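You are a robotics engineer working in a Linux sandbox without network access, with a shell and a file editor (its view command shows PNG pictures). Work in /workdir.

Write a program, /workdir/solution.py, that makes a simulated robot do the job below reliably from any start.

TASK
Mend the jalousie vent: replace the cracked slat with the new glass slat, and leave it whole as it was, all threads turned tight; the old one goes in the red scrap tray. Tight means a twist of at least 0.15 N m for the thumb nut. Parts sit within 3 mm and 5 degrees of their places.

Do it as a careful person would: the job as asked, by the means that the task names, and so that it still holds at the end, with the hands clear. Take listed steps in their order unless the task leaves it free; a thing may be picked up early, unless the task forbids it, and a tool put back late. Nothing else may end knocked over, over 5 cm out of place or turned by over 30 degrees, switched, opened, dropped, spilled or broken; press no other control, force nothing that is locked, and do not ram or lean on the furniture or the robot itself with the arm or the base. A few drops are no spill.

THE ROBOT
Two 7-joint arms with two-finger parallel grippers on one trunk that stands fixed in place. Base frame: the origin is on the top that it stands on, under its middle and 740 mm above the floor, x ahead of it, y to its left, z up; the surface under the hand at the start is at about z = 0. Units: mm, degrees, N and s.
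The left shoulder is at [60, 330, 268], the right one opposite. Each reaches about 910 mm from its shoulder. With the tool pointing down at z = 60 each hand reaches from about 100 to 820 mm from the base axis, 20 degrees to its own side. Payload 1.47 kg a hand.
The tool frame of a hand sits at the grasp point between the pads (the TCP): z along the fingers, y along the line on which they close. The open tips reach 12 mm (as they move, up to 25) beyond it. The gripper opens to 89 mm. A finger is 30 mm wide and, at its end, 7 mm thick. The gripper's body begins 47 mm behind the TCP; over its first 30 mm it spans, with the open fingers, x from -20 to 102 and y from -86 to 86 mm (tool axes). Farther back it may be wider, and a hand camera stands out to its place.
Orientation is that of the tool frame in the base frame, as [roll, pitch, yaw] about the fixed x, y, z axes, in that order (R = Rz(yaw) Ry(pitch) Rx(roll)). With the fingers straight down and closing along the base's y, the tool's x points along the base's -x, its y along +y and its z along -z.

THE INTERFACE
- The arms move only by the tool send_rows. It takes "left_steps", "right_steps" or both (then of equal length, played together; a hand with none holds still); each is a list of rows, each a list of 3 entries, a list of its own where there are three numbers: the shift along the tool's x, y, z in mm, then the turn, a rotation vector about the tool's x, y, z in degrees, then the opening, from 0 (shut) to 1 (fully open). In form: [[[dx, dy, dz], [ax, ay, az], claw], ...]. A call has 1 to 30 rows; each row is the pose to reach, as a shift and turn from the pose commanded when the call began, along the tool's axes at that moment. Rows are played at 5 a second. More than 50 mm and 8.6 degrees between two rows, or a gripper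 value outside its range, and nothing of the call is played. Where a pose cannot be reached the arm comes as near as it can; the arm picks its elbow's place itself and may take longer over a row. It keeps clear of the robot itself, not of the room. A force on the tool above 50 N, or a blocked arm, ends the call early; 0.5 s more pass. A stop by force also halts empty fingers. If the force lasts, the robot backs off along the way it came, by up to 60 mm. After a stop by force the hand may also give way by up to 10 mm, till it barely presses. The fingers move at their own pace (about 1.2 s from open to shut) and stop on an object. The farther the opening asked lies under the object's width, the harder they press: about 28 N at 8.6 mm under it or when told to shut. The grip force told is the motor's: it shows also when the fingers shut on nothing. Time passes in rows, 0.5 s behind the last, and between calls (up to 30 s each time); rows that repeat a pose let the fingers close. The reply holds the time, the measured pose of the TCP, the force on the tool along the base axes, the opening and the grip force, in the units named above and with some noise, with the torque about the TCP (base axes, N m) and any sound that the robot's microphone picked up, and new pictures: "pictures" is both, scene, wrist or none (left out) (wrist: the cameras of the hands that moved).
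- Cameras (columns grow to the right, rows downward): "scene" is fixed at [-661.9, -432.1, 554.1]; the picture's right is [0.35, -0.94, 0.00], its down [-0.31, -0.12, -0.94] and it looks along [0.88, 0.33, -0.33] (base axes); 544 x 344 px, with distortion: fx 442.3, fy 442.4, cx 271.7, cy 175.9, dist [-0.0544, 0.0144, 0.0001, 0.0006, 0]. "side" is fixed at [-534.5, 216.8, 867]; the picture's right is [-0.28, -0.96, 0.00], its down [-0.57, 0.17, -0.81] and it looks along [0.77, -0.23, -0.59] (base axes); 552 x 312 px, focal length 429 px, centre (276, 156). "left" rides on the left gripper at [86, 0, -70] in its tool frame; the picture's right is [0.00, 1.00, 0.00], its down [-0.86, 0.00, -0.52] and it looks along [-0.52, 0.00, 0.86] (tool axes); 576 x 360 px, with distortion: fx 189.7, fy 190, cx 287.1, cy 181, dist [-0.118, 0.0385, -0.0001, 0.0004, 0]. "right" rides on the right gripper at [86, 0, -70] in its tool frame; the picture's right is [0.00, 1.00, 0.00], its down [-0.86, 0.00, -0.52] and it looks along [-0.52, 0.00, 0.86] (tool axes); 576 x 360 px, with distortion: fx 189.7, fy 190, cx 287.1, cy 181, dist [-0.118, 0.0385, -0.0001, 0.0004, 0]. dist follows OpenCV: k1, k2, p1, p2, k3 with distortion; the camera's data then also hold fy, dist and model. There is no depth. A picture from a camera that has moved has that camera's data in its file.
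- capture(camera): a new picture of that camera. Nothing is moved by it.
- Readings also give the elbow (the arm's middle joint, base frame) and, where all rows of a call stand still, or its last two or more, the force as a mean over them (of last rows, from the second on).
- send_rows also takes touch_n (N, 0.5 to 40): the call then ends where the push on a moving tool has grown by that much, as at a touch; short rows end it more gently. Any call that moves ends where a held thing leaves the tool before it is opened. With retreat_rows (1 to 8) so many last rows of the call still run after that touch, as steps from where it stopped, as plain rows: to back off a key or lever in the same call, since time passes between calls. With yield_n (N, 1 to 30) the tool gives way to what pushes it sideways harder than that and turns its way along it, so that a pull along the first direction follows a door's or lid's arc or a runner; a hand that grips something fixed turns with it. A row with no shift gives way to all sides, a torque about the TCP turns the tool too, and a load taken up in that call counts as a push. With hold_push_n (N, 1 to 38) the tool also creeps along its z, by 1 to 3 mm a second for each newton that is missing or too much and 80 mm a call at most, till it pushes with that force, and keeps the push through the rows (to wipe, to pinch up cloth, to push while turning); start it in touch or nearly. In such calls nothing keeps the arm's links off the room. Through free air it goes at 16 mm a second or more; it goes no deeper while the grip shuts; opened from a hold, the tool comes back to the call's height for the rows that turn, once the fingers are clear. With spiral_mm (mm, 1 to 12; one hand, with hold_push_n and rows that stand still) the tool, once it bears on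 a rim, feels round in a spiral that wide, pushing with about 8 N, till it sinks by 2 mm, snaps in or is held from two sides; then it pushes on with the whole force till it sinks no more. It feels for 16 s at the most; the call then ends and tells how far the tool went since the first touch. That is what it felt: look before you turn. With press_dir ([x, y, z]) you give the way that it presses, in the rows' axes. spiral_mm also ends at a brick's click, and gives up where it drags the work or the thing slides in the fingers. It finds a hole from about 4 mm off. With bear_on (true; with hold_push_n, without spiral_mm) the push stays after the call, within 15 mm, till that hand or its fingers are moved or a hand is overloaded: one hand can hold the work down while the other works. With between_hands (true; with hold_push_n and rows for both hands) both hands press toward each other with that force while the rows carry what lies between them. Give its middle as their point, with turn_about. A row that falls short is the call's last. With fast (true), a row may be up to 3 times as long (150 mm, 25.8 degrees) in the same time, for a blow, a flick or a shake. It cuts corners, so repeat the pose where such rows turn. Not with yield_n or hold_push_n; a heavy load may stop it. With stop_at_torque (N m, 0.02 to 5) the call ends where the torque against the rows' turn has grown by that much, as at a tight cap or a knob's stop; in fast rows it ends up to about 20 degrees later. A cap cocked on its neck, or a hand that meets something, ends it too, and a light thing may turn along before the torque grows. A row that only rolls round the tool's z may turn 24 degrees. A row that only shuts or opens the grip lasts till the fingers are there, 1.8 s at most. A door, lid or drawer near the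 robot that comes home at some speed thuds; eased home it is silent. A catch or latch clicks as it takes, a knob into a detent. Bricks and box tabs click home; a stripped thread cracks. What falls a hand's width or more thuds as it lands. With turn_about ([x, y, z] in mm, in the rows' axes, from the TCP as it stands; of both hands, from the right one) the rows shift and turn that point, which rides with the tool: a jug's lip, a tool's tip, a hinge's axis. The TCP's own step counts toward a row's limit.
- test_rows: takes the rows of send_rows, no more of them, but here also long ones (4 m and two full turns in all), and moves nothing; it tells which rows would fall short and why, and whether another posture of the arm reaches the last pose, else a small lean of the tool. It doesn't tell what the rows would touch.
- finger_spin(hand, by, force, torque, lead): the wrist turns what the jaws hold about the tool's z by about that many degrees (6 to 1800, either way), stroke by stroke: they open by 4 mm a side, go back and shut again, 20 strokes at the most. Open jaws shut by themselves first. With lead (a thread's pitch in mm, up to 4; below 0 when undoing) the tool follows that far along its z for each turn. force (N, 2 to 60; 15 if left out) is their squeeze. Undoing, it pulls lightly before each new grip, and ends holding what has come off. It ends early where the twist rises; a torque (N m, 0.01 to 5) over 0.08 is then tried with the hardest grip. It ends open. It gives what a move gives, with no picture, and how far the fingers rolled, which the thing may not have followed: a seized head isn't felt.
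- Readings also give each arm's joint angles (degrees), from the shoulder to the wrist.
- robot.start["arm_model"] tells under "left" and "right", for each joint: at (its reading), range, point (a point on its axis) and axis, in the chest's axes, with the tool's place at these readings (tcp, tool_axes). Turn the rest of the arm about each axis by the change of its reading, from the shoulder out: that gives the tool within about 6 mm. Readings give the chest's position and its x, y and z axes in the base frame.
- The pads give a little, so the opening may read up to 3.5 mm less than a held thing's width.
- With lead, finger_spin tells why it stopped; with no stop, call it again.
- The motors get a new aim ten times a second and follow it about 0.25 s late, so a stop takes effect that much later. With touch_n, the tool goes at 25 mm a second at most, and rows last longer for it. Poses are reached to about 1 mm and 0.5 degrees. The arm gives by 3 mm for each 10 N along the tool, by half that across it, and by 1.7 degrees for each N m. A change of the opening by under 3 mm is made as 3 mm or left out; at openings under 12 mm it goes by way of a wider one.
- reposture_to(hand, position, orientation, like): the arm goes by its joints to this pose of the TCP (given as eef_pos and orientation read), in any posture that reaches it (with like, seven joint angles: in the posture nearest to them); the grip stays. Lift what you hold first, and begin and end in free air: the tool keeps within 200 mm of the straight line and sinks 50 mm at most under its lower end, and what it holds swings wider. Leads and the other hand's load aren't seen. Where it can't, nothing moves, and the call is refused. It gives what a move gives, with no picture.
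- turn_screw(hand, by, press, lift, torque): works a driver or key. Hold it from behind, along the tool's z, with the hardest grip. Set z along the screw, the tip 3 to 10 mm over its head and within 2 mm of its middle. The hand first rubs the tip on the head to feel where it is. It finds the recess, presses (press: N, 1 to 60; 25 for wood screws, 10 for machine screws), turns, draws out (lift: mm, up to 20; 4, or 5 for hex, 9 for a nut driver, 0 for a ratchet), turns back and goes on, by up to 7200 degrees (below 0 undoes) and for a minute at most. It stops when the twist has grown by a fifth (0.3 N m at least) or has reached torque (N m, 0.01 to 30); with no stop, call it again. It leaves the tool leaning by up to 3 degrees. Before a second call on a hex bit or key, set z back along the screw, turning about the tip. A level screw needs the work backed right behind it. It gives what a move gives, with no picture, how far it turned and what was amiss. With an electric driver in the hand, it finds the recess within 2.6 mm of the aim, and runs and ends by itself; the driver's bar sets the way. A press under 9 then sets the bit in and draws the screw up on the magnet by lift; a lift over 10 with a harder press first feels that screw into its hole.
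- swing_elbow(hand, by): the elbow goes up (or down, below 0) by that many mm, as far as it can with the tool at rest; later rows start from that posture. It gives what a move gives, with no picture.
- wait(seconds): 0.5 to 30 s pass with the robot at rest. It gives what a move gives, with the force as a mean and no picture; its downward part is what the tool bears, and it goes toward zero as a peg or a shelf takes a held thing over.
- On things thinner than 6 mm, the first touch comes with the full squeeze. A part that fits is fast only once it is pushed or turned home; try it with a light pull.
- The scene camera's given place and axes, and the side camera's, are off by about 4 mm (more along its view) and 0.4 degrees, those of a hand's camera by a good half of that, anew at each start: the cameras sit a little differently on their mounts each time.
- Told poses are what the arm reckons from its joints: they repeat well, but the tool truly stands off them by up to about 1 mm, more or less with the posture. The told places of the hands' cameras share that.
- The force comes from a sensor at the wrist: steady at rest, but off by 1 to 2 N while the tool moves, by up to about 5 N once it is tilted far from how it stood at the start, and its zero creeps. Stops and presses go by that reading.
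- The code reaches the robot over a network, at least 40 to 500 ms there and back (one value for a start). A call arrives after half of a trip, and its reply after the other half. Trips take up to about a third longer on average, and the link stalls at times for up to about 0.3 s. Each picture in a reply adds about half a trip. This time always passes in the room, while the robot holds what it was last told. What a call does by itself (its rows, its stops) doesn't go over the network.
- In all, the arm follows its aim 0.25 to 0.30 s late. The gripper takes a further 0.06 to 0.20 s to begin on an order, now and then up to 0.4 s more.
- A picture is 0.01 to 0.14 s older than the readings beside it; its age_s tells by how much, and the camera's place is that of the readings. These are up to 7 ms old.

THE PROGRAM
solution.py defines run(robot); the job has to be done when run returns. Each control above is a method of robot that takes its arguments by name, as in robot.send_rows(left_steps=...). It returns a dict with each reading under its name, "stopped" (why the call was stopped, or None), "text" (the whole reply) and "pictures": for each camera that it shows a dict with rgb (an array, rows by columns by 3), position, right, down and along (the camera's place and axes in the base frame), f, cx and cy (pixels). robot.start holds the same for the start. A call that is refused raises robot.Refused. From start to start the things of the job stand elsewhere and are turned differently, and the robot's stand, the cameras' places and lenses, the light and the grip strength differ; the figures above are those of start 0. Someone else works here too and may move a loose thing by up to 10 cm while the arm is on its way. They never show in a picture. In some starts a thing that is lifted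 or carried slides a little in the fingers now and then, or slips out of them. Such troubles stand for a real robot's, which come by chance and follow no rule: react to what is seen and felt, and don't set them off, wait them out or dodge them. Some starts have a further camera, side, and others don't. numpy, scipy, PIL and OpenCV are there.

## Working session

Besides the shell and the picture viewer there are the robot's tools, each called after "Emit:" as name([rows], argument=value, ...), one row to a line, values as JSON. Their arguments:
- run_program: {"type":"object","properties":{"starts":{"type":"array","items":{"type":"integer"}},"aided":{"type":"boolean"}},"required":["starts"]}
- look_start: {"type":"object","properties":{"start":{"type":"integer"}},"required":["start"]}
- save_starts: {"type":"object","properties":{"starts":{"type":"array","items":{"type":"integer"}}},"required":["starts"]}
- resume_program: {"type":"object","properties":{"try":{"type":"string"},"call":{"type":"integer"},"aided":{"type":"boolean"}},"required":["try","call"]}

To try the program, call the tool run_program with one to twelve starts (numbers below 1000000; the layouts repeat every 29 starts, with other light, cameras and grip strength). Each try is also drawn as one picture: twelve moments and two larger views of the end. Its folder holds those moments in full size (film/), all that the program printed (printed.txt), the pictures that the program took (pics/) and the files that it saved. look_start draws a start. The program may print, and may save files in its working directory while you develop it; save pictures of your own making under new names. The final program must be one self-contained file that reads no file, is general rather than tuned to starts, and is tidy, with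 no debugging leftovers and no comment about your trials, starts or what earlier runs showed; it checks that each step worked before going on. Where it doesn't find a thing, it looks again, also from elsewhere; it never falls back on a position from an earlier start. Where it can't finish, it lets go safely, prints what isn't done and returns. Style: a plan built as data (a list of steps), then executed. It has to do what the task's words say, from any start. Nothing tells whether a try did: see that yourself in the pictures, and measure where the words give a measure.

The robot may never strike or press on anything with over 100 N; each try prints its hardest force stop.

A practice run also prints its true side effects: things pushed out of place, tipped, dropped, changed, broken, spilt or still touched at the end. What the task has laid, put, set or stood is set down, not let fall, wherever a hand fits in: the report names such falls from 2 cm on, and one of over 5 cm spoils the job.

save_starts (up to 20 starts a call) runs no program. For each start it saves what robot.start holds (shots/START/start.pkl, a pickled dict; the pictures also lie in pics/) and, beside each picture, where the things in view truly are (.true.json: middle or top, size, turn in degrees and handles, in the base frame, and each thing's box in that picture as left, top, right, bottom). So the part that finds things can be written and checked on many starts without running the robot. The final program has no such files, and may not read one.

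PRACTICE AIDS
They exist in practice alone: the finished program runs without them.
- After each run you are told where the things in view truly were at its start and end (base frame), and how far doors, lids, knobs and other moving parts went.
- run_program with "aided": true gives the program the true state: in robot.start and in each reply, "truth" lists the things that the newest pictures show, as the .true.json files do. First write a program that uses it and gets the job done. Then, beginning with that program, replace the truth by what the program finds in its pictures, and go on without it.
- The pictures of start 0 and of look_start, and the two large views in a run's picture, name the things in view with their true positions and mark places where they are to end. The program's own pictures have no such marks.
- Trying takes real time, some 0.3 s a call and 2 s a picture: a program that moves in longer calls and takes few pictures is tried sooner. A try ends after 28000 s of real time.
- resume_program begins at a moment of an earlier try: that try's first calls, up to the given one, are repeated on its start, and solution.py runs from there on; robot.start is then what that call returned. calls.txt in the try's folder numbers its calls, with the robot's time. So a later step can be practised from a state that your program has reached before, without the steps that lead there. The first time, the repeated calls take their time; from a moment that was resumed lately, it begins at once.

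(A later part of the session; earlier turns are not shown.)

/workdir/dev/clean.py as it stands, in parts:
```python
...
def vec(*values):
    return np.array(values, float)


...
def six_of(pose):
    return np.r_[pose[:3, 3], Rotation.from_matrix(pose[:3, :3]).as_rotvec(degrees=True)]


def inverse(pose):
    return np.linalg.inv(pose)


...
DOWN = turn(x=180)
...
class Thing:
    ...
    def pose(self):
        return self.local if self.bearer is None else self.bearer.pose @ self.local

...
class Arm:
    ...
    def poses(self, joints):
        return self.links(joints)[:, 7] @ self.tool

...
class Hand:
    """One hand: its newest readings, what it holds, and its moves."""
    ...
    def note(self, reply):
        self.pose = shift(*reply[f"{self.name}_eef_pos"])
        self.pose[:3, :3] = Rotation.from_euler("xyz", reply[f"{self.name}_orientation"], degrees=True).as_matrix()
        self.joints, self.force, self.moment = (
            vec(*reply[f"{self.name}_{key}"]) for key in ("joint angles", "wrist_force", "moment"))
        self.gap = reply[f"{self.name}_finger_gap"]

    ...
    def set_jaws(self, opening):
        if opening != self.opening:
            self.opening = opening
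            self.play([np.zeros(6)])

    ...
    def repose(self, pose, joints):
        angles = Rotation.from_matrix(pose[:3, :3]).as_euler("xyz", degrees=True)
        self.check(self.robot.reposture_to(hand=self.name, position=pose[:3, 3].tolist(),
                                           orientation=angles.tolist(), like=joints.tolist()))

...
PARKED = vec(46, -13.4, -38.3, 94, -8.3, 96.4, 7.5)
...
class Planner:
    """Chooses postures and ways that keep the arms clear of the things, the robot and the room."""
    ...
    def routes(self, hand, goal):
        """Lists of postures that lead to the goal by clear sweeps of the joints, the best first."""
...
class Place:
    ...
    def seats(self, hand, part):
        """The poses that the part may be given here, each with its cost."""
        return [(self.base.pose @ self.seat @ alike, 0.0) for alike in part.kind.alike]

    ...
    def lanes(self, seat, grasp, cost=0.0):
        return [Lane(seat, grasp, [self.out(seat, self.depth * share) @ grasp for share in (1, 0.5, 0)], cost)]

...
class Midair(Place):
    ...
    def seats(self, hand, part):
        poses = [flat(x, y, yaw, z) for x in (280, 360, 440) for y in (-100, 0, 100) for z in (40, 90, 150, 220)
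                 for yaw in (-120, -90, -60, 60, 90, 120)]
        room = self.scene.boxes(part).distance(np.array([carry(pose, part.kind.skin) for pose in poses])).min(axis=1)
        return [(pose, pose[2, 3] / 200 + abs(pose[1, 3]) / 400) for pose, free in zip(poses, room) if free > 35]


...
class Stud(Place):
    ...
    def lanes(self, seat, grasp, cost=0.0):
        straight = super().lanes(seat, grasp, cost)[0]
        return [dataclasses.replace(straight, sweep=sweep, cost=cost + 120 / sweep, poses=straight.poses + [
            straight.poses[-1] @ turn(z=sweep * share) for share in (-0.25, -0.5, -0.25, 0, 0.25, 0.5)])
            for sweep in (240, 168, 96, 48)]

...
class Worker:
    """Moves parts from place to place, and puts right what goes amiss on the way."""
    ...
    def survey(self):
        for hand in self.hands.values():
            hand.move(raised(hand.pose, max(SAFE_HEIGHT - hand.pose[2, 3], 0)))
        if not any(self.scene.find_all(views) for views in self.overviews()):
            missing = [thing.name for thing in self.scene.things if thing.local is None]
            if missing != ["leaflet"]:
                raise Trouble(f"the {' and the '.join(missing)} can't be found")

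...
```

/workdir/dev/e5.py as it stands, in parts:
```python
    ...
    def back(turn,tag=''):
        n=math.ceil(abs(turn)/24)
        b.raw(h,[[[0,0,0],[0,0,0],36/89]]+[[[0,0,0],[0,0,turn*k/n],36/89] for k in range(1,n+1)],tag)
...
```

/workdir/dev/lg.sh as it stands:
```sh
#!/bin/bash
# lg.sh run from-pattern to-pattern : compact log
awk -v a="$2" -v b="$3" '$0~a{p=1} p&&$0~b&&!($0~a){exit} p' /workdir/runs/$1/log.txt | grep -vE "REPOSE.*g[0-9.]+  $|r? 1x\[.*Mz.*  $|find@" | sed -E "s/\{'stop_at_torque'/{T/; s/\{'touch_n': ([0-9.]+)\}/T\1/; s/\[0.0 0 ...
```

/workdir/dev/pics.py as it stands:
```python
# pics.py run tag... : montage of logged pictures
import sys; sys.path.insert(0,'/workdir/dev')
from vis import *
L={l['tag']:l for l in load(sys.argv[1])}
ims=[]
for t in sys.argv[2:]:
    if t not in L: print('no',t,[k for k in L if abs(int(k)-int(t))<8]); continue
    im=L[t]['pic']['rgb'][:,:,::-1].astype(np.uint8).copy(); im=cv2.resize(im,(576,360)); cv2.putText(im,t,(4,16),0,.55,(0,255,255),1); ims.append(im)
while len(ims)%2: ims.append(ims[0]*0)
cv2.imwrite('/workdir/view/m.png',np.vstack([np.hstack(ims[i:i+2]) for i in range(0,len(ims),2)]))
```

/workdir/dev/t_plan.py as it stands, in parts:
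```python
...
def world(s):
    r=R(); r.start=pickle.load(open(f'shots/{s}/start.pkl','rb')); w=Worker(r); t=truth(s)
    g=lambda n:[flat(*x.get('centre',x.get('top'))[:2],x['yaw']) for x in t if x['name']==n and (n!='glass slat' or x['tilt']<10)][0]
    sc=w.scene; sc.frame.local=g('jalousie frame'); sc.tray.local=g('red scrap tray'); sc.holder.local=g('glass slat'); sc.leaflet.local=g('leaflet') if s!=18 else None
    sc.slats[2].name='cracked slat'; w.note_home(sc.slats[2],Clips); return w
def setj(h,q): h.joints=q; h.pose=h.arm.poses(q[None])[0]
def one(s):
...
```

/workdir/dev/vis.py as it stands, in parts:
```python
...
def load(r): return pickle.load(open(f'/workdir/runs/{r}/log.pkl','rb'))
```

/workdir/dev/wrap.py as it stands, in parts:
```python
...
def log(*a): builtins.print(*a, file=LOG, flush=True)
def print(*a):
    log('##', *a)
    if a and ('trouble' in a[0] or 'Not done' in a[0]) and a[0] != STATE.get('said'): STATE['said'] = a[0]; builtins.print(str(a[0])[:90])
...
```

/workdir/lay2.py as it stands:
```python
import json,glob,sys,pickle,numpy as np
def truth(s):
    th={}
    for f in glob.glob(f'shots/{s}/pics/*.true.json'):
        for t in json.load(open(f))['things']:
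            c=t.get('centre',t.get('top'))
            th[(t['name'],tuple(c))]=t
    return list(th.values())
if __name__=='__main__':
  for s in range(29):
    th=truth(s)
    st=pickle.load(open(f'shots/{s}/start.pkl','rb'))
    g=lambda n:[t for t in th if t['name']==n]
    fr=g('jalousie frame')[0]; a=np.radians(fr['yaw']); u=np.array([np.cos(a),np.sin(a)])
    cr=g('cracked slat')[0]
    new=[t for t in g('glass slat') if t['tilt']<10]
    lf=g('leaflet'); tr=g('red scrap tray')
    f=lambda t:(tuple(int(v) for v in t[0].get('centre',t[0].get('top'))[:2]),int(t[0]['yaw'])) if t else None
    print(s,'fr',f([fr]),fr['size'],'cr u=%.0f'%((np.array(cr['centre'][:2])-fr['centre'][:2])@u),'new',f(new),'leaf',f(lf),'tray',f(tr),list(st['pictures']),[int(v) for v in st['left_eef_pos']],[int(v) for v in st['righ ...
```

View /workdir/view/m.png

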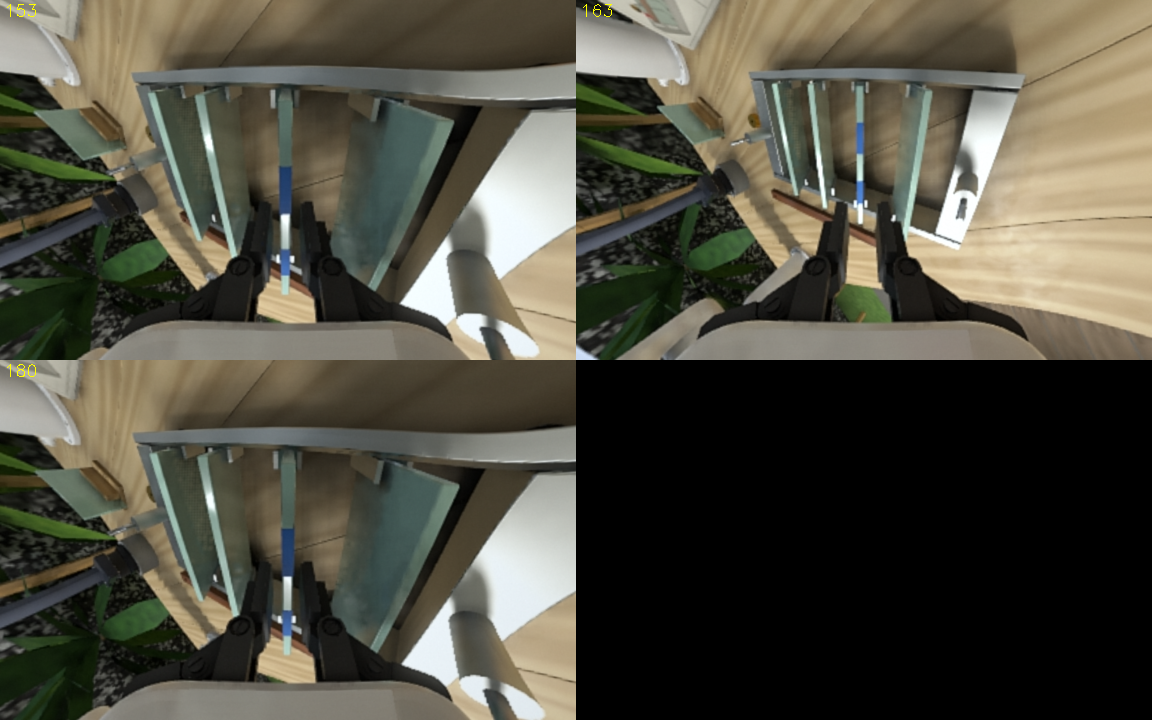

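```bash
cd /workdir && grep -H "jaws@" runs/011_*/log.txt | sed 's/runs.011_start//; s/.log.txt: */ /' | grep -vE "^(0|14) .*nut" | cut -c1-150; grep -h "STOP the held" runs/00*/log.txt runs/011*/log.txt | cut -c1-150
```

```text
0 jaws@137 keeper bar d[0.5 -0.1 -2.4 0.0 -1.9 -0.1] s0.60 n63 err[0.8 -0.1 0.3 -0.1] tilt2 own tilt1.9
14 jaws@140 keeper bar d[0.0 -0.1 -0.5 0.0 0.3 -0.1] s0.73 n75 err[0.0 0.1 -0.1 0.2] tilt0 own tilt0.2
2 jaws@60 first nut d[0.4 -0.0 -0.0 -0.0 -0.1 0.0] s0.70 n34 err[0.4 0.3 0.6 -29.5] tilt0 own tilt0.3
2 jaws@109 second nut d[-1.7 -0.1 0.2 -0.0 0.3 -0.0] s1.00 n48 err[0.4 0.5 0.3 0.1] tilt0 own tilt0.3
2 jaws@130 keeper bar d[0.3 0.0 -1.0 -0.0 -0.3 0.1] s0.64 n76 err[-0.5 0.5 -1.3 0.3] tilt0 own tilt0.3
2 jaws@152 cracked slat d[-0.0 0.0 0.0 0.0 0.0 -0.0] s0.23 n19 err[0.8 1.0 0.1 -0.2] tilt52 own tilt51.9
2 jaws@155 cracked slat d[-0.0 0.0 0.0 0.0 0.0 -0.0] s0.15 n12 err[0.2 0.4 1.0 -0.2] tilt52 own tilt52.5
2 jaws@182 new slat d[0.1 -0.1 0.3 0.1 -0.1 -0.2] s0.82 n64 err[1.0 -0.1 0.0 -0.0] tilt31 own tilt31.0
2 jaws@185 new slat d[0.7 -0.1 0.3 0.1 -0.4 -0.2] s0.71 n56 err[0.6 0.5 -0.1 -0.4] tilt31 own tilt31.0
2 jaws@209 keeper bar d[0.1 -0.0 -0.7 -0.0 -0.3 0.2] s0.53 n60 err[0.1 -0.1 -0.8 -0.5] tilt0 own tilt0.5
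2 jaws@212 keeper bar d[-0.3 -0.0 -0.3 0.0 0.1 0.0] s0.48 n56 err[0.1 -0.4 -1.7 0.1] tilt0 own tilt0.3
2 jaws@236 first nut d[0.3 -0.1 -0.3 -0.0 -1.3 0.0] s0.95 n45 err[0.6 -0.2 -0.7 38.3] tilt0 own tilt1.5
2 jaws@239 first nut d[-0.6 -0.0 0.0 -0.0 1.1 0.0] s0.88 n42 err[-0.0 -0.7 -0.1 38.5] tilt1 own tilt1.1
2 jaws@291 second nut d[0.5 -0.0 -0.2 -0.0 -1.0 -0.0] s0.92 n45 err[-0.4 -0.5 0.4 0.1] tilt0 own tilt1.1
2 jaws@294 second nut d[-0.2 -0.0 -0.0 -0.0 0.3 -0.0] s0.91 n45 err[-0.3 -0.5 -0.6 0.1] tilt1 own tilt0.4
25 jaws@58 first nut d[-1.2 0.1 -0.1 0.0 0.4 0.0] s1.00 n52 err[0.2 0.2 0.1 29.1] tilt0 own tilt0.4
25 jaws@108 second nut d[0.5 0.1 0.1 0.0 -0.7 0.0] s0.77 n40 err[0.7 0.6 0.2 -31.4] tilt0 own tilt0.6
25 jaws@130 keeper bar d[-0.4 0.1 0.4 -0.0 0.7 -0.0] s0.50 n48 err[0.0 0.2 0.9 0.4] tilt0 own tilt0.8
25 jaws@153 cracked slat d[0.0 0.0 -0.0 -0.0 -0.0 -0.0] s0.07 n5 err[1.2 0.1 1.5 0.1] tilt52 own tilt51.9
25 jaws@156 cracked slat d[0.0 0.0 0.0 0.0 0.0 0.0] s0.07 n6 err[1.4 1.2 1.3 0.1] tilt52 own tilt52.3
25 jaws@183 new slat d[2.0 0.2 -0.5 -0.0 -0.6 0.2] s0.68 n55 err[-0.1 -0.6 1.0 1.1] tilt31 own tilt30.6
25 jaws@186 new slat d[-0.5 -0.3 0.1 -0.0 0.4 -0.3] s0.66 n53 err[0.1 -0.1 0.0 0.1] tilt31 own tilt31.1
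25 jaws@211 keeper bar d[-0.0 0.0 0.0 -0.0 -0.0 0.0] s0.04 n3 err[0.4 1.0 0.3 0.5] tilt1 own tilt0.2
25 jaws@214 keeper bar d[0.0 0.0 0.4 -0.0 0.2 -0.2] s0.34 n32 err[-0.1 0.7 0.4 -0.6] tilt0 own tilt0.4
25 jaws@240 first nut d[0.0 -0.0 -0.1 -0.0 -0.7 -0.0] s1.00 n50 err[-0.2 -0.7 -0.1 -1.7] tilt0 own tilt0.7
25 jaws@243 first nut d[0.1 -0.0 -0.2 -0.0 -0.1 -0.0] s0.95 n47 err[0.4 -0.8 -0.2 -1.2] tilt1 own tilt0.2
25 jaws@295 second nut d[-0.3 -0.1 -0.2 -0.0 -0.8 -0.0] s0.95 n45 err[-0.4 -0.1 0.2 5.7] tilt1 own tilt0.9
25 jaws@298 second nut d[0.0 -0.1 0.2 -0.0 1.4 0.0] s0.92 n44 err[-0.0 0.2 0.3 5.7] tilt1 own tilt1.6
4 jaws@62 first nut d[-1.1 -0.1 0.0 -0.0 -0.2 -0.0] s0.92 n47 err[-0.5 0.0 -0.8 0.4] tilt0 own tilt0.2
4 jaws@113 second nut d[1.3 -0.1 -0.2 -0.0 -1.5 0.0] s0.94 n47 err[0.3 -0.4 0.6 -30.1] tilt0 own tilt1.6
4 jaws@134 keeper bar d[-0.3 -0.2 -1.0 -0.0 -0.1 0.0] s0.75 n82 err[1.0 -0.8 -0.6 -0.6] tilt1 own tilt0.1
4 jaws@154 cracked slat d[-0.1 0.0 0.0 0.0 0.1 0.0] s0.59 n42 err[0.7 -2.1 -0.1 0.0] tilt0 own tilt0.0
4 jaws@198 cracked slat d[0.0 0.0 0.0 -0.0 0.0 -0.0] s0.08 n6 err[0.3 4.4 7.4 -0.5] tilt7 own tilt0.3
4 jaws@203 cracked slat d[0.0 -0.0 0.0 -0.0 0.0 0.0] s0.08 n6 err[0.6 3.1 5.9 -0.5] tilt6 own tilt0.3
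4 jaws@208 cracked slat d[-0.0 0.0 0.0 -0.0 -0.0 0.0] s0.09 n7 err[0.1 2.8 5.9 0.1] tilt5 own tilt0.1
4 jaws@213 cracked slat d[0.0 0.0 0.0 0.0 0.0 0.0] s0.08 n6 err[0.2 3.2 5.7 -0.5] tilt5 own tilt0.2
207 t389 r 15x[-0.1 0.4 -59.7] {'touch_n': 9}-> [236.1 223.1 57.4] F[0.6 0.2 1.0] Mz-0.01 g9.9 STOP the held thing left the tool; the commanded p 
306 t568 r REPOSE dq55 -> [492.9 -151.1 316.5] F[1.3 -0.8 2.5] Mz-0.01 g16.3 STOP the held thing left the tool; the commanded p ['heard: thud']
154 t358 l REPOSE dq1 -> [459.9 68.8 379.6] F[-0.1 -0.1 -0.4] Mz0.01 g0.0 STOP the held thing left the tool; the commanded p 
160 t330 r 23x[0.3 -0.0 -89.2] {'touch_n': 7}-> [517.6 -129.4 122.9] F[-0.3 -0.1 0.6] Mz0.00 g0.0 STOP the held thing left the tool; the commanded p 
187 t373 r 23x[-0.1 -0.6 -91.6] {'touch_n': 7}-> [534.9 -141.0 161.0] F[-0.6 0.0 0.5] Mz-0.01 g0.0 STOP the held thing left the tool; the commanded p 
```

```bash
cd /workdir && grep -H "jaws@" runs/011_start{0,14}/log.txt | sed 's/runs.011_start//; s/.log.txt: */ /' | cut -c1-150; sed -n '157,162p' runs/011_start14/calls.txt | cut -c1-150; cat > solution.py <<'E'
import numpy as np
from scipy.spatial.transform import Rotation as Ro
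def run(robot):
    def go(dz,n,claw,**k):
        r=robot.send_rows(right_steps=[[[0,0,dz*(i+1)/n],[0,0,0],claw] for i in range(n)],**k)
        p=robot.capture(camera='right'); t=[x for x in p['truth'] if x['name']=='cracked slat']
        R=Ro.from_euler('xyz',r['right_orientation'],degrees=True).as_matrix()
        rel=np.round((np.array(t[0]['centre'])-r['right_eef_pos'])@R,0) if t else None
        print('t%.0f'%r['time_s'],dz,'g',r['right_finger_gap'],r['right_grip_force'],'Fz',r['right_wrist_force'][2],rel,t and t[0].get('tilt'),(r['stopped'] or '')[:20])
        return r
    go(10,5,18/89,touch_n=5)
    for k in range(3):
        go(0,1,0)
        r=go(-89,23,0,touch_n=7)
        if r['stopped']: return
        go(0,10,0)
        go(89,23,0,touch_n=7)
        go(0,1,18/89)
E
```

```text
0 jaws@69 first nut d[-0.4 -0.0 0.1 -0.0 0.6 0.0] s1.00 n50 err[0.8 0.1 -0.1 -28.3] tilt0 own tilt0.8
0 jaws@114 second nut d[0.4 -0.1 -0.2 -0.0 0.0 0.0] s1.00 n50 err[1.1 0.8 0.3 -28.2] tilt0 own tilt0.1
0 jaws@137 keeper bar d[0.5 -0.1 -2.4 0.0 -1.9 -0.1] s0.60 n63 err[0.8 -0.1 0.3 -0.1] tilt2 own tilt1.9
14 jaws@61 first nut d[0.1 -0.1 -0.1 -0.0 0.9 0.0] s0.96 n46 err[1.0 -0.5 -0.4 -23.9] tilt0 own tilt0.8
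14 jaws@110 second nut d[-0.2 0.0 -0.1 0.0 0.0 0.0] s1.00 n50 err[0.2 -1.1 0.3 -31.1] tilt0 own tilt0.3
14 jaws@140 keeper bar d[0.0 -0.1 -0.5 0.0 0.3 -0.1] s0.73 n75 err[0.0 0.1 -0.1 0.2] tilt0 own tilt0.2
157 324.3 s send_rows
158 325.6 s send_rows
159 327.0 s send_rows
160 330.0 s send_rows
161 331.2 s send_rows
162 334.1 s send_rows
```

Emit:
resume_program(try="011_start14", call=158, aided=true)

```text
start 14: the program ran to its end; ended at 332 s after 6 calls; force stops 0; side effects: none; picture: runs/012_start14/film.png
truly, at the start (base frame, mm): jalousie frame middle [453.0, -86.0, 53.0], turned -34.0 degrees; glass slat middle [386.0, -41.0, 44.0], turned -34.0 degrees; glass slat middle [431.0, -71.0, 44.0], turned -34.0 degrees; glass slat middle [57.0, 159.0, 48.0], turned 28.0 degrees; glass slat middle [522.0, -133.0, 44.0], turned -34.0 degrees; keeper bar middle [453.0, -86.0, 87.0], turned -34.0 degrees; thumb nut middle [332.0, -5.0, 100.0], turned -34.0 degrees; thumb nut middle [573.0, -166.0, 100.0], turned -34.0 degrees; cracked slat middle [477.0, -102.0, 44.0], turned -34.0 degrees; red scrap tray top [784.0, 64.0, 4.0], turned 12.0 degrees; leaflet middle [402.0, 298.0, 133.0], turned -15.0 degrees; scrap tray middle [784.0, 64.0, 18.0], turned 12.0 degrees
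truly, at the end (base frame, mm): jalousie frame middle [452.0, -86.0, 53.0], turned -34.0 degrees; glass slat middle [385.0, -41.0, 44.0], turned -34.0 degrees; glass slat middle [431.0, -71.0, 44.0], turned -34.0 degrees; glass slat middle [57.0, 159.0, 48.0], turned 28.0 degrees; glass slat middle [522.0, -133.0, 44.0], turned -34.0 degrees; keeper bar middle [277.0, -185.0, 6.0], turned -34.0 degrees; thumb nut middle [253.0, 49.0, 8.0], turned 169.0 degrees; thumb nut middle [579.0, 48.0, 8.0], turned -93.0 degrees; cracked slat middle [476.0, -102.0, 44.0], turned -34.0 degrees; red scrap tray top [784.0, 64.0, 4.0], turned 12.0 degrees; scrap tray middle [784.0, 64.0, 18.0], turned 12.0 degrees; leaflet middle [402.0, 298.0, 133.0], turned -15.0 degrees
t327 10 g 18.0 0.1 Fz 0.5 [-0. -2. 35.] 31 
t329 0 g 6.0 27.7 Fz 2.6 [-0. -0. 35.] 31 
t332 -89 g 0.0 21.3 Fz 0.6 [-1. -2. 86.] 30 stopped in row 14 (r
```

```bash
cd /workdir
python3 - <<'E'
import pickle
L=pickle.load(open('runs/011_start0/log.pkl','rb'))
for t in L[-1]['truth']:
    if t['name'] in('cracked slat','thumb nut'): print(t)
E
cut -c1-170 runs/011_start11/log.txt | head -18; dev/lg.sh 011_start4 "^## lay the" "^## Not" | grep -v "fit@" | head -40; grep -E "^(15[2-9]|16[0-9]) .*REPOSE" runs/011_start4/log.txt | cut -c1-150
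```

```text
{'name': 'thumb nut', 'centre': [213.0, -130.0, 8.0], 'size': [28.0, 28.0, 16.0], 'yaw': 142.0, 'tilt': 0, 'foot_top_z': [0.0, 16.0]}
{'name': 'thumb nut', 'centre': [653.0, 135.0, 8.0], 'size': [28.0, 28.0, 16.0], 'yaw': -127.0, 'tilt': 0, 'foot_top_z': [0.0, 16.0]}
{'name': 'cracked slat', 'centre': [431.0, 27.0, 35.0], 'size': [6.0, 150.0, 75.0], 'yaw': -72.0, 'tilt': 90, 'foot_top_z': [0.0, 70.0]}
## find the vent, the new slat and the scrap tray
1 t1 l 5x[0.0 0.0 -98.7] -> [392.3 392.7 380.4] F[0.2 0.3 -0.2] Mz0.00 g88.8  
2 t3 r 4x[0.0 0.0 -73.5] -> [462.4 16.0 379.9] F[0.1 0.3 -0.3] Mz-0.02 g88.8  
3 t6 l REPOSE dq3 -> [470.7 330.0 430.8] F[0.1 0.2 -0.3] Mz0.00 g88.8  
4 t10 r REPOSE dq3 -> [470.0 -330.2 430.9] F[0.2 0.0 -0.2] Mz-0.01 g88.8  
   find@8 vent [301.4 190.7 0.0 -30.8] s0.34 n1211 err[-0.6 -2.3 0.2] tilt0
   find@8 scrap tray [464.4 -277.5 0.0 55.0] s0.47 n290 err[0.4 -0.5 -0.0] tiltNone
   find@8 leaflet [647.9 150.9 0.0 -103.3] s0.30 n211 err[1.9 -0.1 -1.3] tilt0
   find@8 slat holder [333.5 422.7 0.0 59.6] s0.46 n142 
## find the cracked slat
##   trouble: the left hand can't get over the vent
##   trouble: the left hand can't get over the vent
##   trouble: the left hand can't get over the vent
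##   trouble: the left hand can't get over the vent
##   trouble: the left hand can't get over the vent
##   trouble: the left hand can't get over the vent
##   trouble: the left hand can't get over the vent
## Not done: find the cracked slat; undo the first thumb nut; undo the second thumb nut; take the keeper bar off; lay the cracked slat in the scrap tray; fit the new slat
## lay the cracked slat in the scrap tray
145 r 22x[29.1 -0.5 79.6] T6-> [603.1 -141.9 84.6] F[1.1 0.1 0.0] g18.0  
149 r 3x[1.7 0.1 4.7] T5-> [598.9 -142.1 80.3] F[1.2 0.1 -0.3] g18.0  
151 r 23x[-30.8 -0.1 -84.4] T7-> [644.8 -149.0 156.6] F[1.0 0.2 -1.7] g6.0  
   jaws@154 cracked slat d[-0.1 0.0 0.0 0.0 0.1 0.0] s0.59 n42 err[0.7 -2.1 -0.1 0.0] tilt0 own tilt0.0
161 l 17x[17.0 0.5 46.8] T5-> [440.5 150.2 170.1] F[-0.2 -0.5 0.0] g18.0  
168 r 10x[-0.0 0.0 -50.0] -> [440.5 51.9 216.9] F[1.1 -0.2 -0.1] g18.0  
##   trouble: the right hand can't get the cracked slat to its place
171 REFUSED reposture_to it found no way there; nothing moved
172 REFUSED reposture_to it found no way there; nothing moved
174 REFUSED reposture_to it found no way there; nothing moved
176 REFUSED reposture_to it found no way there; nothing moved
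##   trouble: there is no clear way for the left arm
177 REFUSED reposture_to it found no way there; nothing moved
178 REFUSED reposture_to it found no way there; nothing moved
179 REFUSED reposture_to it found no way there; nothing moved
180 REFUSED reposture_to it found no way there; nothing moved
##   trouble: there is no clear way for the left arm
181 REFUSED reposture_to it found no way there; nothing moved
182 REFUSED reposture_to it found no way there; nothing moved
183 REFUSED reposture_to it found no way there; nothing moved
184 REFUSED reposture_to it found no way there; nothing moved
##   trouble: there is no clear way for the left arm
185 REFUSED reposture_to it found no way there; nothing moved
186 REFUSED reposture_to it found no way there; nothing moved
187 REFUSED reposture_to it found no way there; nothing moved
188 REFUSED reposture_to it found no way there; nothing moved
##   trouble: there is no clear way for the left arm
189 REFUSED reposture_to it found no way there; nothing moved
190 REFUSED reposture_to it found no way there; nothing moved
191 REFUSED reposture_to it found no way there; nothing moved
192 REFUSED reposture_to it found no way there; nothing moved
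##   trouble: there is no clear way for the left arm
193 REFUSED reposture_to it found no way there; nothing moved
194 REFUSED reposture_to it found no way there; nothing moved
195 REFUSED reposture_to it found no way there; nothing moved
196 REFUSED reposture_to it found no way there; nothing moved
##   trouble: there is no clear way for the left arm
152 t343 r REPOSE dq3 -> [439.5 68.6 240.3] F[1.1 0.0 -1.8] Mz0.05 g6.0  
153 t344 r REPOSE dq3 -> [439.7 69.0 170.5] F[1.0 -0.3 -1.5] Mz0.05 g6.0  
156 t350 l REPOSE dq1 -> [440.0 150.8 219.7] F[-0.5 -0.4 0.4] Mz0.02 g18.0  
169 t371 r REPOSE dq6 -> [469.7 -330.6 431.4] F[1.1 -0.3 0.0] Mz-0.01 g18.0  
```

```bash
cd /workdir && grep -E "^(17[0-9]|19[7-9]|20[0-2]) " runs/011_start4/log.txt | cut -c1-150 | grep -v REFUSED; cat > /tmp/d4.py <<'E'
import sys; sys.argv=['x']
exec(open('/workdir/dev/t_plan.py').read().split("if __name__")[0])
_t=Planner.travel
def travel(self,hand,goal):
    if hand.load and hand.load.name=='cracked slat':
        P=hand.arm.poses(goal[None])[0]
        print(hand.name,'from',hand.joints,hand.pose[:3,3],'to',goal,P[:3,3],(P[:3,2]*100))
        for r in self.routes(hand,goal)[:3]: print('   ',[(q,hand.arm.poses(q[None])[0][:3,3]) for q in r])
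    _t(self,hand,goal)
Planner.travel=travel
print(one(4)); w=world(4); print(w.hands['left'].arm.limits.T)
L=pickle.load(open('runs/011_start4/log.pkl','rb'))
for l in L[-5:]: print(l['tag'],l['read']['left_joint angles'],l['read']['left_eef_pos'])
w=world(11); h=w.hands['left']; print(h.arm.shoulder, w.scene.frame.pose[:3,3])
E
python3 /tmp/d4.py | sed 's/array//g' | cut -c1-260
```

```text
170 t374 l REPOSE dq1 -> [439.3 150.7 320.3] F[-0.1 -0.3 -1.3] Mz0.02 g6.0  
173 t377 l REPOSE dq1 -> [385.4 177.3 540.8] F[-0.5 -0.2 -2.0] Mz0.01 g6.0  
175 t380 l REPOSE dq1 -> [423.1 159.1 612.7] F[-0.5 -0.4 -1.9] Mz0.02 g6.0  
197 t394 l REPOSE dq3 -> [134.7 -62.7 140.5] F[-0.3 0.1 -1.5] Mz-0.02 g6.0  
199 t396 l 1x[-0.3 -0.3 0.3] -> [135.6 -62.1 140.2] F[-0.5 0.2 -1.1] Mz-0.04 g6.0  
200 t399 l 13x[18.4 0.5 48.5] {'touch_n': 6}-> [135.1 -62.8 93.7] F[-0.7 -0.2 -1.3] Mz-0.05 g6.0 STOP the force on the tool changed by as much as w 
201 t402 l 12x[-16.3 0.0 -43.6] {'touch_n': 7}-> [135.1 -61.9 140.4] F[0.0 -0.1 -1.5] Mz0.00 g6.0  
202 t404 l 1x[0.4 -0.0 -0.1] -> [134.9 -62.0 139.9] F[-0.4 -0.1 -1.7] Mz-0.03 g6.0  
right from [  3.  58.   9.  44.  20. 101. 113.] [ 646. -145.  158.] to [ 36.  11.   7. 118.  21.  39. 117.] [440.  69. 170.] [  0.  34. -94.]
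    [(([ 35.,   6.,   6., 113.,  19.,  49., 121.]), ([440.,  69., 240.])), (([ 36.,  11.,   7., 118.,  21.,  39., 117.]), ([440.,  69., 170.]))]
    [(([ 35.,   3.,   6., 103.,  17.,  62., 125.]), ([440.,  69., 320.])), (([ 36.,  11.,   7., 118.,  21.,  39., 117.]), ([440.,  69., 170.]))]
    [(([ 37.,  18.,   6.,  89.,  15.,  60., 126.]), ([488., 120., 290.])), (([ 36.,  11.,   7., 118.,  21.,  39., 117.]), ([440.,  69., 170.]))]
left from [-14. -10.  31. 139.  33.  49.  85.] [440. 151. 170.] to [ 44.  66. -41.  64. -20.  25. -29.] [842. 107. 126.] [ 75.  33. -58.]
    [(([-15.,  -3.,  32., 113.,  23.,  66.,  98.]), ([503., 121., 290.])), (([ 52.,  37., -43.,  76., -23.,  37., -42.]), ([784., 123., 346.])), (([ 44.,  66., -41.,  64., -20.,  25., -29.]), ([842., 107., 126.]))]
    [(([-16., -19.,  26., 121.,  29.,  74.,  92.]), ([440., 151., 320.])), (([ 42.,  54., -37.,  58., -19.,  37., -42.]), ([842., 107., 276.])), (([ 44.,  66., -41.,  64., -20.,  25., -29.]), ([842., 107., 126.]))]
    [(([-15.,  -3.,  32., 113.,  23.,  66.,  98.]), ([503., 121., 290.])), (([ 37.,  69., -36.,  47., -17.,  35., -37.]), ([869.,  99., 174.])), (([ 44.,  66., -41.,  64., -20.,  25., -29.]), ([842., 107., 126.]))]
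 4 37s 31 R0.5/0.5 R0.5/0.7 R0.0/1.3 OVER [440. 100.  90.] [31. 20.] [51. 20.] 0.7 0.0 L1.2/0.6a20b52 R0.0/1.0a20 R0.0/0.0 R0.0/0.5 R0.0/0.5
[[-175. -116. -175.   -3. -175.  -95. -175.]
 [ 175.  118.  175.  181.  175.  178.  175.]]
198 [81.7, 7.7, 0.6, 121.0, -5.9, 70.3, -13.3] [134.7, -62.7, 140.5]
203 [80.4, 7.7, 2.0, 121.1, -6.3, 70.3, -12.9] [134.9, -62.0, 139.9]
208 [79.1, 7.9, 3.3, 120.6, -6.4, 70.8, -13.3] [135.2, -62.5, 140.7]
213 [77.9, 7.7, 4.4, 120.9, -6.2, 70.6, -13.1] [134.8, -62.0, 140.7]
219 [81.6, 7.7, 0.5, 121.0, -5.8, 70.2, -13.5] [135.2, -62.9, 139.9]
[ 60. 330. 268.] [302. 193.   0.]
```

```bash
cd /workdir && cp dev/clean.py solution.py && cat >> solution.py <<'E'
def run(robot):
    w=Worker(robot); w.survey(); h=w.hands['left']; h.set_jaws(6)
    def tr(q,back=None):
        q=vec(*q)
        try:
            h.repose(h.arm.poses(q[None])[0],q); print('ok',q,np.round(h.joints-q))
            if back is not None: h.repose(h.arm.poses(back[None])[0],back)
        except robot.Refused as e: print('NO',q,str(e)[:60])
    a=vec(-16,-19,26,121,29,74,92); tr(a)
    for q in ([52,37,-43,76,-23,37,-42],[42,54,-37,58,-19,37,-42],[44,66,-41,64,-20,25,-29],[20,10,-10,98,3,55,25],[20,10,-10,98,3,55,-42],[20,30,-10,70,3,40,92]): tr(q,a)
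    tr(PARKED)
    for q in ([52,37,-43,76,-23,37,-42],[42,54,-37,58,-19,37,-42],[44,66,-41,64,-20,25,-29]): tr(q)
E
```

```text
(no output)
```

Emit:
run_program(starts=[4], aided=true)

```text
start 4: the program ran to its end; ended at 69 s after 26 calls; force stops 0; side effects: none; picture: runs/013_start4/film.png
truly, at the start (base frame, mm): jalousie frame middle [554.0, -101.0, 53.0], turned -8.0 degrees; glass slat middle [474.0, -89.0, 44.0], turned -8.0 degrees; glass slat middle [529.0, -97.0, 44.0], turned -8.0 degrees; glass slat middle [246.0, -72.0, 48.0], turned -5.0 degrees; glass slat middle [638.0, -113.0, 44.0], turned -8.0 degrees; keeper bar middle [554.0, -101.0, 87.0], turned -8.0 degrees; thumb nut middle [411.0, -80.0, 100.0], turned -8.0 degrees; thumb nut middle [698.0, -121.0, 100.0], turned -8.0 degrees; cracked slat middle [583.0, -105.0, 44.0], turned -8.0 degrees; red scrap tray top [871.0, 157.0, 4.0], turned 6.0 degrees; leaflet middle [446.0, 296.0, 133.0], turned -5.0 degrees
truly, at the end (base frame, mm): jalousie frame middle [554.0, -101.0, 53.0], turned -8.0 degrees; glass slat middle [474.0, -89.0, 44.0], turned -8.0 degrees; glass slat middle [529.0, -97.0, 44.0], turned -8.0 degrees; glass slat middle [246.0, -72.0, 48.0], turned -5.0 degrees; glass slat middle [638.0, -113.0, 44.0], turned -8.0 degrees; keeper bar middle [554.0, -101.0, 87.0], turned -8.0 degrees; thumb nut middle [411.0, -80.0, 100.0], turned -8.0 degrees; thumb nut middle [698.0, -121.0, 100.0], turned -8.0 degrees; cracked slat middle [583.0, -105.0, 44.0], turned -8.0 degrees; red scrap tray top [871.0, 157.0, 4.0], turned 6.0 degrees; scrap tray middle [871.0, 157.0, 18.0], turned 6.0 degrees; leaflet middle [446.0, 296.0, 133.0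], turned -5.0 degrees
ok [-16. -19.  26. 121.  29.  74.  92.] [ 1.  0. -1.  0. -0. -0.  0.]
ok [ 52.  37. -43.  76. -23.  37. -42.] [-1. -1.  2. -0. -2.  1.  1.]
ok [ 42.  54. -37.  58. -19.  37. -42.] [-0. -0.  1.  0. -1.  0.  0.]
ok [ 44.  66. -41.  64. -20.  25. -29.] [-1. -1.  2. -0. -2.  0.  1.]
ok [ 20.  10. -10.  98.   3.  55.  25.] [-2.  0.  2.  0.  0.  0. -0.]
ok [ 20.  10. -10.  98.   3.  55. -42.] [-0.  0.  0. -0.  0.  0.  0.]
ok [ 20.  30. -10.  70.   3.  40.  92.] [ 0.  0. -0. -1.  0.  1. -0.]
ok [ 46.  -13.4 -38.3  94.   -8.3  96.4   7.5] [-3.  0.  2.  0.  1. -0. -1.]
ok [ 52.  37. -43.  76. -23.  37. -42.] [-1. -1.  2. -0. -1.  0.  1.]
ok [ 42.  54. -37.  58. -19.  37. -42.] [-0. -0.  1.  0. -1.  0.  1.]
ok [ 44.  66. -41.  64. -20.  25. -29.] [-1. -1.  2. -0. -3.  1.  2.]
```

```bash
cd /workdir && grep -E "find@|mount" runs/011_start4/log.txt | head -6 | cut -c1-160; sed -n '/^15[4-9] /,/^170 /p' runs/011_start4/log.txt | cut -c1-120 | head -18; cat > /tmp/d4.py <<'E'
import sys; sys.argv=['x']
exec(open('/workdir/dev/t_plan.py').read().split("if __name__")[0])
w=world(4); L=pickle.load(open('runs/011_start4/log.pkl','rb'))
l=[l for l in L if l.get('jaws')][-1]; j=l['jaws']; local=inverse(j['tool'])@j['before']
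f=[l for l in L if l.get('fits')][-1]['fits'][-1]
for t,(n,loc,b) in zip(w.scene.things,f['things']):
    if b is None: t.local=loc; t.bearer=None
h=w.hands['left']; part=w.scene['cracked slat']; part.local=local; part.bearer=h; h.load=part; h.gap=6; setj(w.hands['right'],PARKED)
setj(h,vec(-16,-19,26,121,29,74,92)); T=w.places['scrap tray']
print(six_of(inverse(local)@DOWN))
for lane in w.lanes(h,part,T,T.seats(h,part),[inverse(local)])[:3]:
    P=lane.poses[0]; print(lane.cost,lane.joints,P[:3,3],P[:3,2]*100,P[:3,0]*100)
E
python3 /tmp/d4.py
```

```text
   find@8 vent [560.0 -97.0 0.0 -8.5] s0.35 n1015 err[6.0 4.0 -0.5] tilt0
   find@8 scrap tray [872.3 156.6 0.0 5.8] s0.51 n171 err[1.3 -0.4 -0.2] tiltNone
   find@8 leaflet [437.8 297.3 0.0 -5.0] s0.21 n204 err[-8.2 1.3 0.0] tilt0
   find@8 slat holder [248.4 -64.9 0.0 -2.1] s0.28 n92 
   find@15 vent [559.3 -101.7 0.0 -8.4] s0.58 n538 err[5.3 -0.7 -0.4] tilt0
   fit@15 vent  d[-4.6 -1.2 0.0 0.0 0.0 -0.0] s0.61 n1691 err[0.8 -1.2 -0.4] tilt0 mount[1.46 1.99 2.14 -0.24 0.29 0.14]
155 t347 l 1x[0.0 0.0 0.0] -> [470.1 330.7 430.9] F[-0.4 -0.2 0.6] Mz0.00 g18.0  
156 t350 l REPOSE dq1 -> [440.0 150.8 219.7] F[-0.5 -0.4 0.4] Mz0.02 g18.0  
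157 t351 l 1x[-0.3 -0.3 -0.6] -> [440.0 151.1 221.4] F[-0.1 -0.4 0.4] Mz0.01 g18.0  
158 t352 l 1x[-0.0 -0.2 0.8] -> [439.1 150.6 220.4] F[-0.1 -0.4 0.5] Mz0.00 g18.0  
159 t353 l 1x[0.1 0.3 -0.0] -> [440.1 151.1 220.0] F[-0.2 -0.3 0.2] Mz0.02 g18.0  
160 t354 l 1x[-0.3 -0.2 -0.1] -> [439.0 150.7 220.2] F[-0.2 -0.5 0.3] Mz0.01 g18.0  
161 t358 l 17x[17.0 0.5 46.8] {'touch_n': 5}-> [440.5 150.2 170.1] F[-0.2 -0.5 0.0] Mz0.01 g18.0  
162 t359 l 1x[0.4 -0.8 -0.4] -> [439.1 150.7 169.9] F[0.1 -0.8 0.1] Mz-0.01 g18.0  
163 t360 l 1x[-0.1 0.4 -0.3] -> [439.9 150.6 171.2] F[-0.7 -0.1 0.0] Mz0.04 g18.0  
164 t361 l 1x[0.2 -0.1 0.4] -> [439.7 150.7 169.9] F[-0.5 -0.4 0.4] Mz0.02 g18.0  
165 t362 l 1x[-0.1 -0.0 -0.2] -> [439.4 150.7 170.9] F[-0.8 -0.4 0.2] Mz0.03 g18.0  
166 t363 l 1x[0.0 0.0 0.0] -> [439.3 150.7 170.8] F[-1.0 -0.7 0.1] Mz-0.06 g6.0  
167 t365 r 1x[0.0 0.0 0.0] -> [440.0 68.6 169.9] F[1.3 -0.4 0.0] Mz0.06 g18.0  
168 t368 r 10x[-0.0 0.0 -50.0] -> [440.5 51.9 216.9] F[1.1 -0.2 -0.1] Mz0.04 g18.0  
169 t371 r REPOSE dq6 -> [469.7 -330.6 431.4] F[1.1 -0.3 0.0] Mz-0.01 g18.0  
##   trouble: the right hand can't get the cracked slat to its place
170 t374 l REPOSE dq1 -> [439.3 150.7 320.3] F[-0.1 -0.3 -1.3] Mz0.02 g6.0  
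[51. -0. 80. -0. 20.  0.]
0.5716937123546781 [ 44.  66. -41.  64. -20.  25. -29.] [842. 106. 126.] [ 75.  33. -58.] [ 25. -95. -21.]
0.8089694337048192 [ 43.  78. -52.  45.   1.  39. -35.] [857. 104. 126.] [ 70.  41. -58.] [ 36. -91. -21.]
0.9723305389749921 [ 38.  67. -34.  53. -14.  36. -42.] [849. 106. 133.] [ 67.  33. -66.] [ 22. -94. -24.]
```

```bash
cd /workdir && cp dev/clean.py solution.py && cat >> solution.py <<'E'
import pickle
def run(robot):
    class R: start=pickle.load(open('/workdir/shots/4/start.pkl','rb'))
    h=Hand(R,'left'); h.robot=robot; h.note(robot.start); h.opening=0
    def tr(q,back=None):
        q=vec(*q)
        try:
            h.repose(h.arm.poses(q[None])[0],q); print('ok',q.round())
            if back is not None: h.repose(h.arm.poses(back[None])[0],back)
        except robot.Refused as e: print('NO',q.round(),str(e)[:40])
    a=h.joints.copy(); print(a)
    for q in ([52,37,-43,76,-23,37,-42],[42,54,-37,58,-19,37,-42],[20,10,-10,98,3,55,25],[20,10,-10,98,3,55,-42],[20,30,-10,70,3,40,92],[52,37,-43,76,-23,37,92],[-16,-19,26,121,29,74,-42]): tr(q,a)
    b=vec(42,54,-37,58,-19,37,-42)
    for k in (1,2,3,4): tr(a+(b-a)*k/4)
    tr([44,66,-41,64,-20,25,-29])
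E
```

```text
(no output)
```

Emit:
resume_program(try="011_start4", call=170, aided=true)

```text
start 4: the program ran to its end; ended at 411 s after 17 calls; force stops 0; side effects: lv cracked is still touched; picture: runs/014_start4/film.png
truly, at the start (base frame, mm): jalousie frame middle [554.0, -101.0, 53.0], turned -8.0 degrees; glass slat middle [474.0, -89.0, 44.0], turned -8.0 degrees; glass slat middle [529.0, -97.0, 44.0], turned -8.0 degrees; glass slat middle [246.0, -72.0, 48.0], turned -5.0 degrees; glass slat middle [638.0, -113.0, 44.0], turned -8.0 degrees; keeper bar middle [554.0, -101.0, 87.0], turned -8.0 degrees; thumb nut middle [411.0, -80.0, 100.0], turned -8.0 degrees; thumb nut middle [698.0, -121.0, 100.0], turned -8.0 degrees; cracked slat middle [583.0, -105.0, 44.0], turned -8.0 degrees; red scrap tray top [871.0, 157.0, 4.0], turned 6.0 degrees; leaflet middle [446.0, 296.0, 133.0], turned -5.0 degrees
truly, at the end (base frame, mm): jalousie frame middle [553.0, -102.0, 53.0], turned -8.0 degrees; glass slat middle [473.0, -90.0, 44.0], turned -8.0 degrees; glass slat middle [528.0, -98.0, 44.0], turned -8.0 degrees; glass slat middle [246.0, -72.0, 48.0], turned -5.0 degrees; glass slat middle [637.0, -114.0, 44.0], turned -8.0 degrees; keeper bar middle [348.0, 142.0, 6.0], turned -9.0 degrees; thumb nut middle [335.0, 52.0, 8.0], turned 81.0 degrees; thumb nut middle [579.0, 77.0, 8.0], turned -158.0 degrees; cracked slat middle [885.0, 155.0, 91.0], turned 179.0 degrees; red scrap tray top [871.0, 157.0, 4.0], turned 6.0 degrees; scrap tray middle [871.0, 157.0, 18.0], turned 6.0 degrees; leaflet middle [446.0, 296.0, 133.0], turned -5.0 degrees
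[-13.7 -18.9  24.7 121.6  28.6  73.9  92.9]
NO [ 52.  37. -43.  76. -23.  37. -42.] it found no way there; nothing moved
NO [ 42.  54. -37.  58. -19.  37. -42.] it found no way there; nothing moved
ok [ 20.  10. -10.  98.   3.  55.  25.]
ok [ 20.  10. -10.  98.   3.  55. -42.]
ok [ 20.  30. -10.  70.   3.  40.  92.]
ok [ 52.  37. -43.  76. -23.  37.  92.]
ok [-16. -19.  26. 121.  29.  74. -42.]
ok [  0.  -1.   9. 106.  17.  65.  59.]
ok [14. 18. -6. 90.  5. 55. 25.]
ok [ 28.  36. -22.  74.  -7.  46.  -8.]
ok [ 42.  54. -37.  58. -19.  37. -42.]
ok [ 44.  66. -41.  64. -20.  25. -29.]
```

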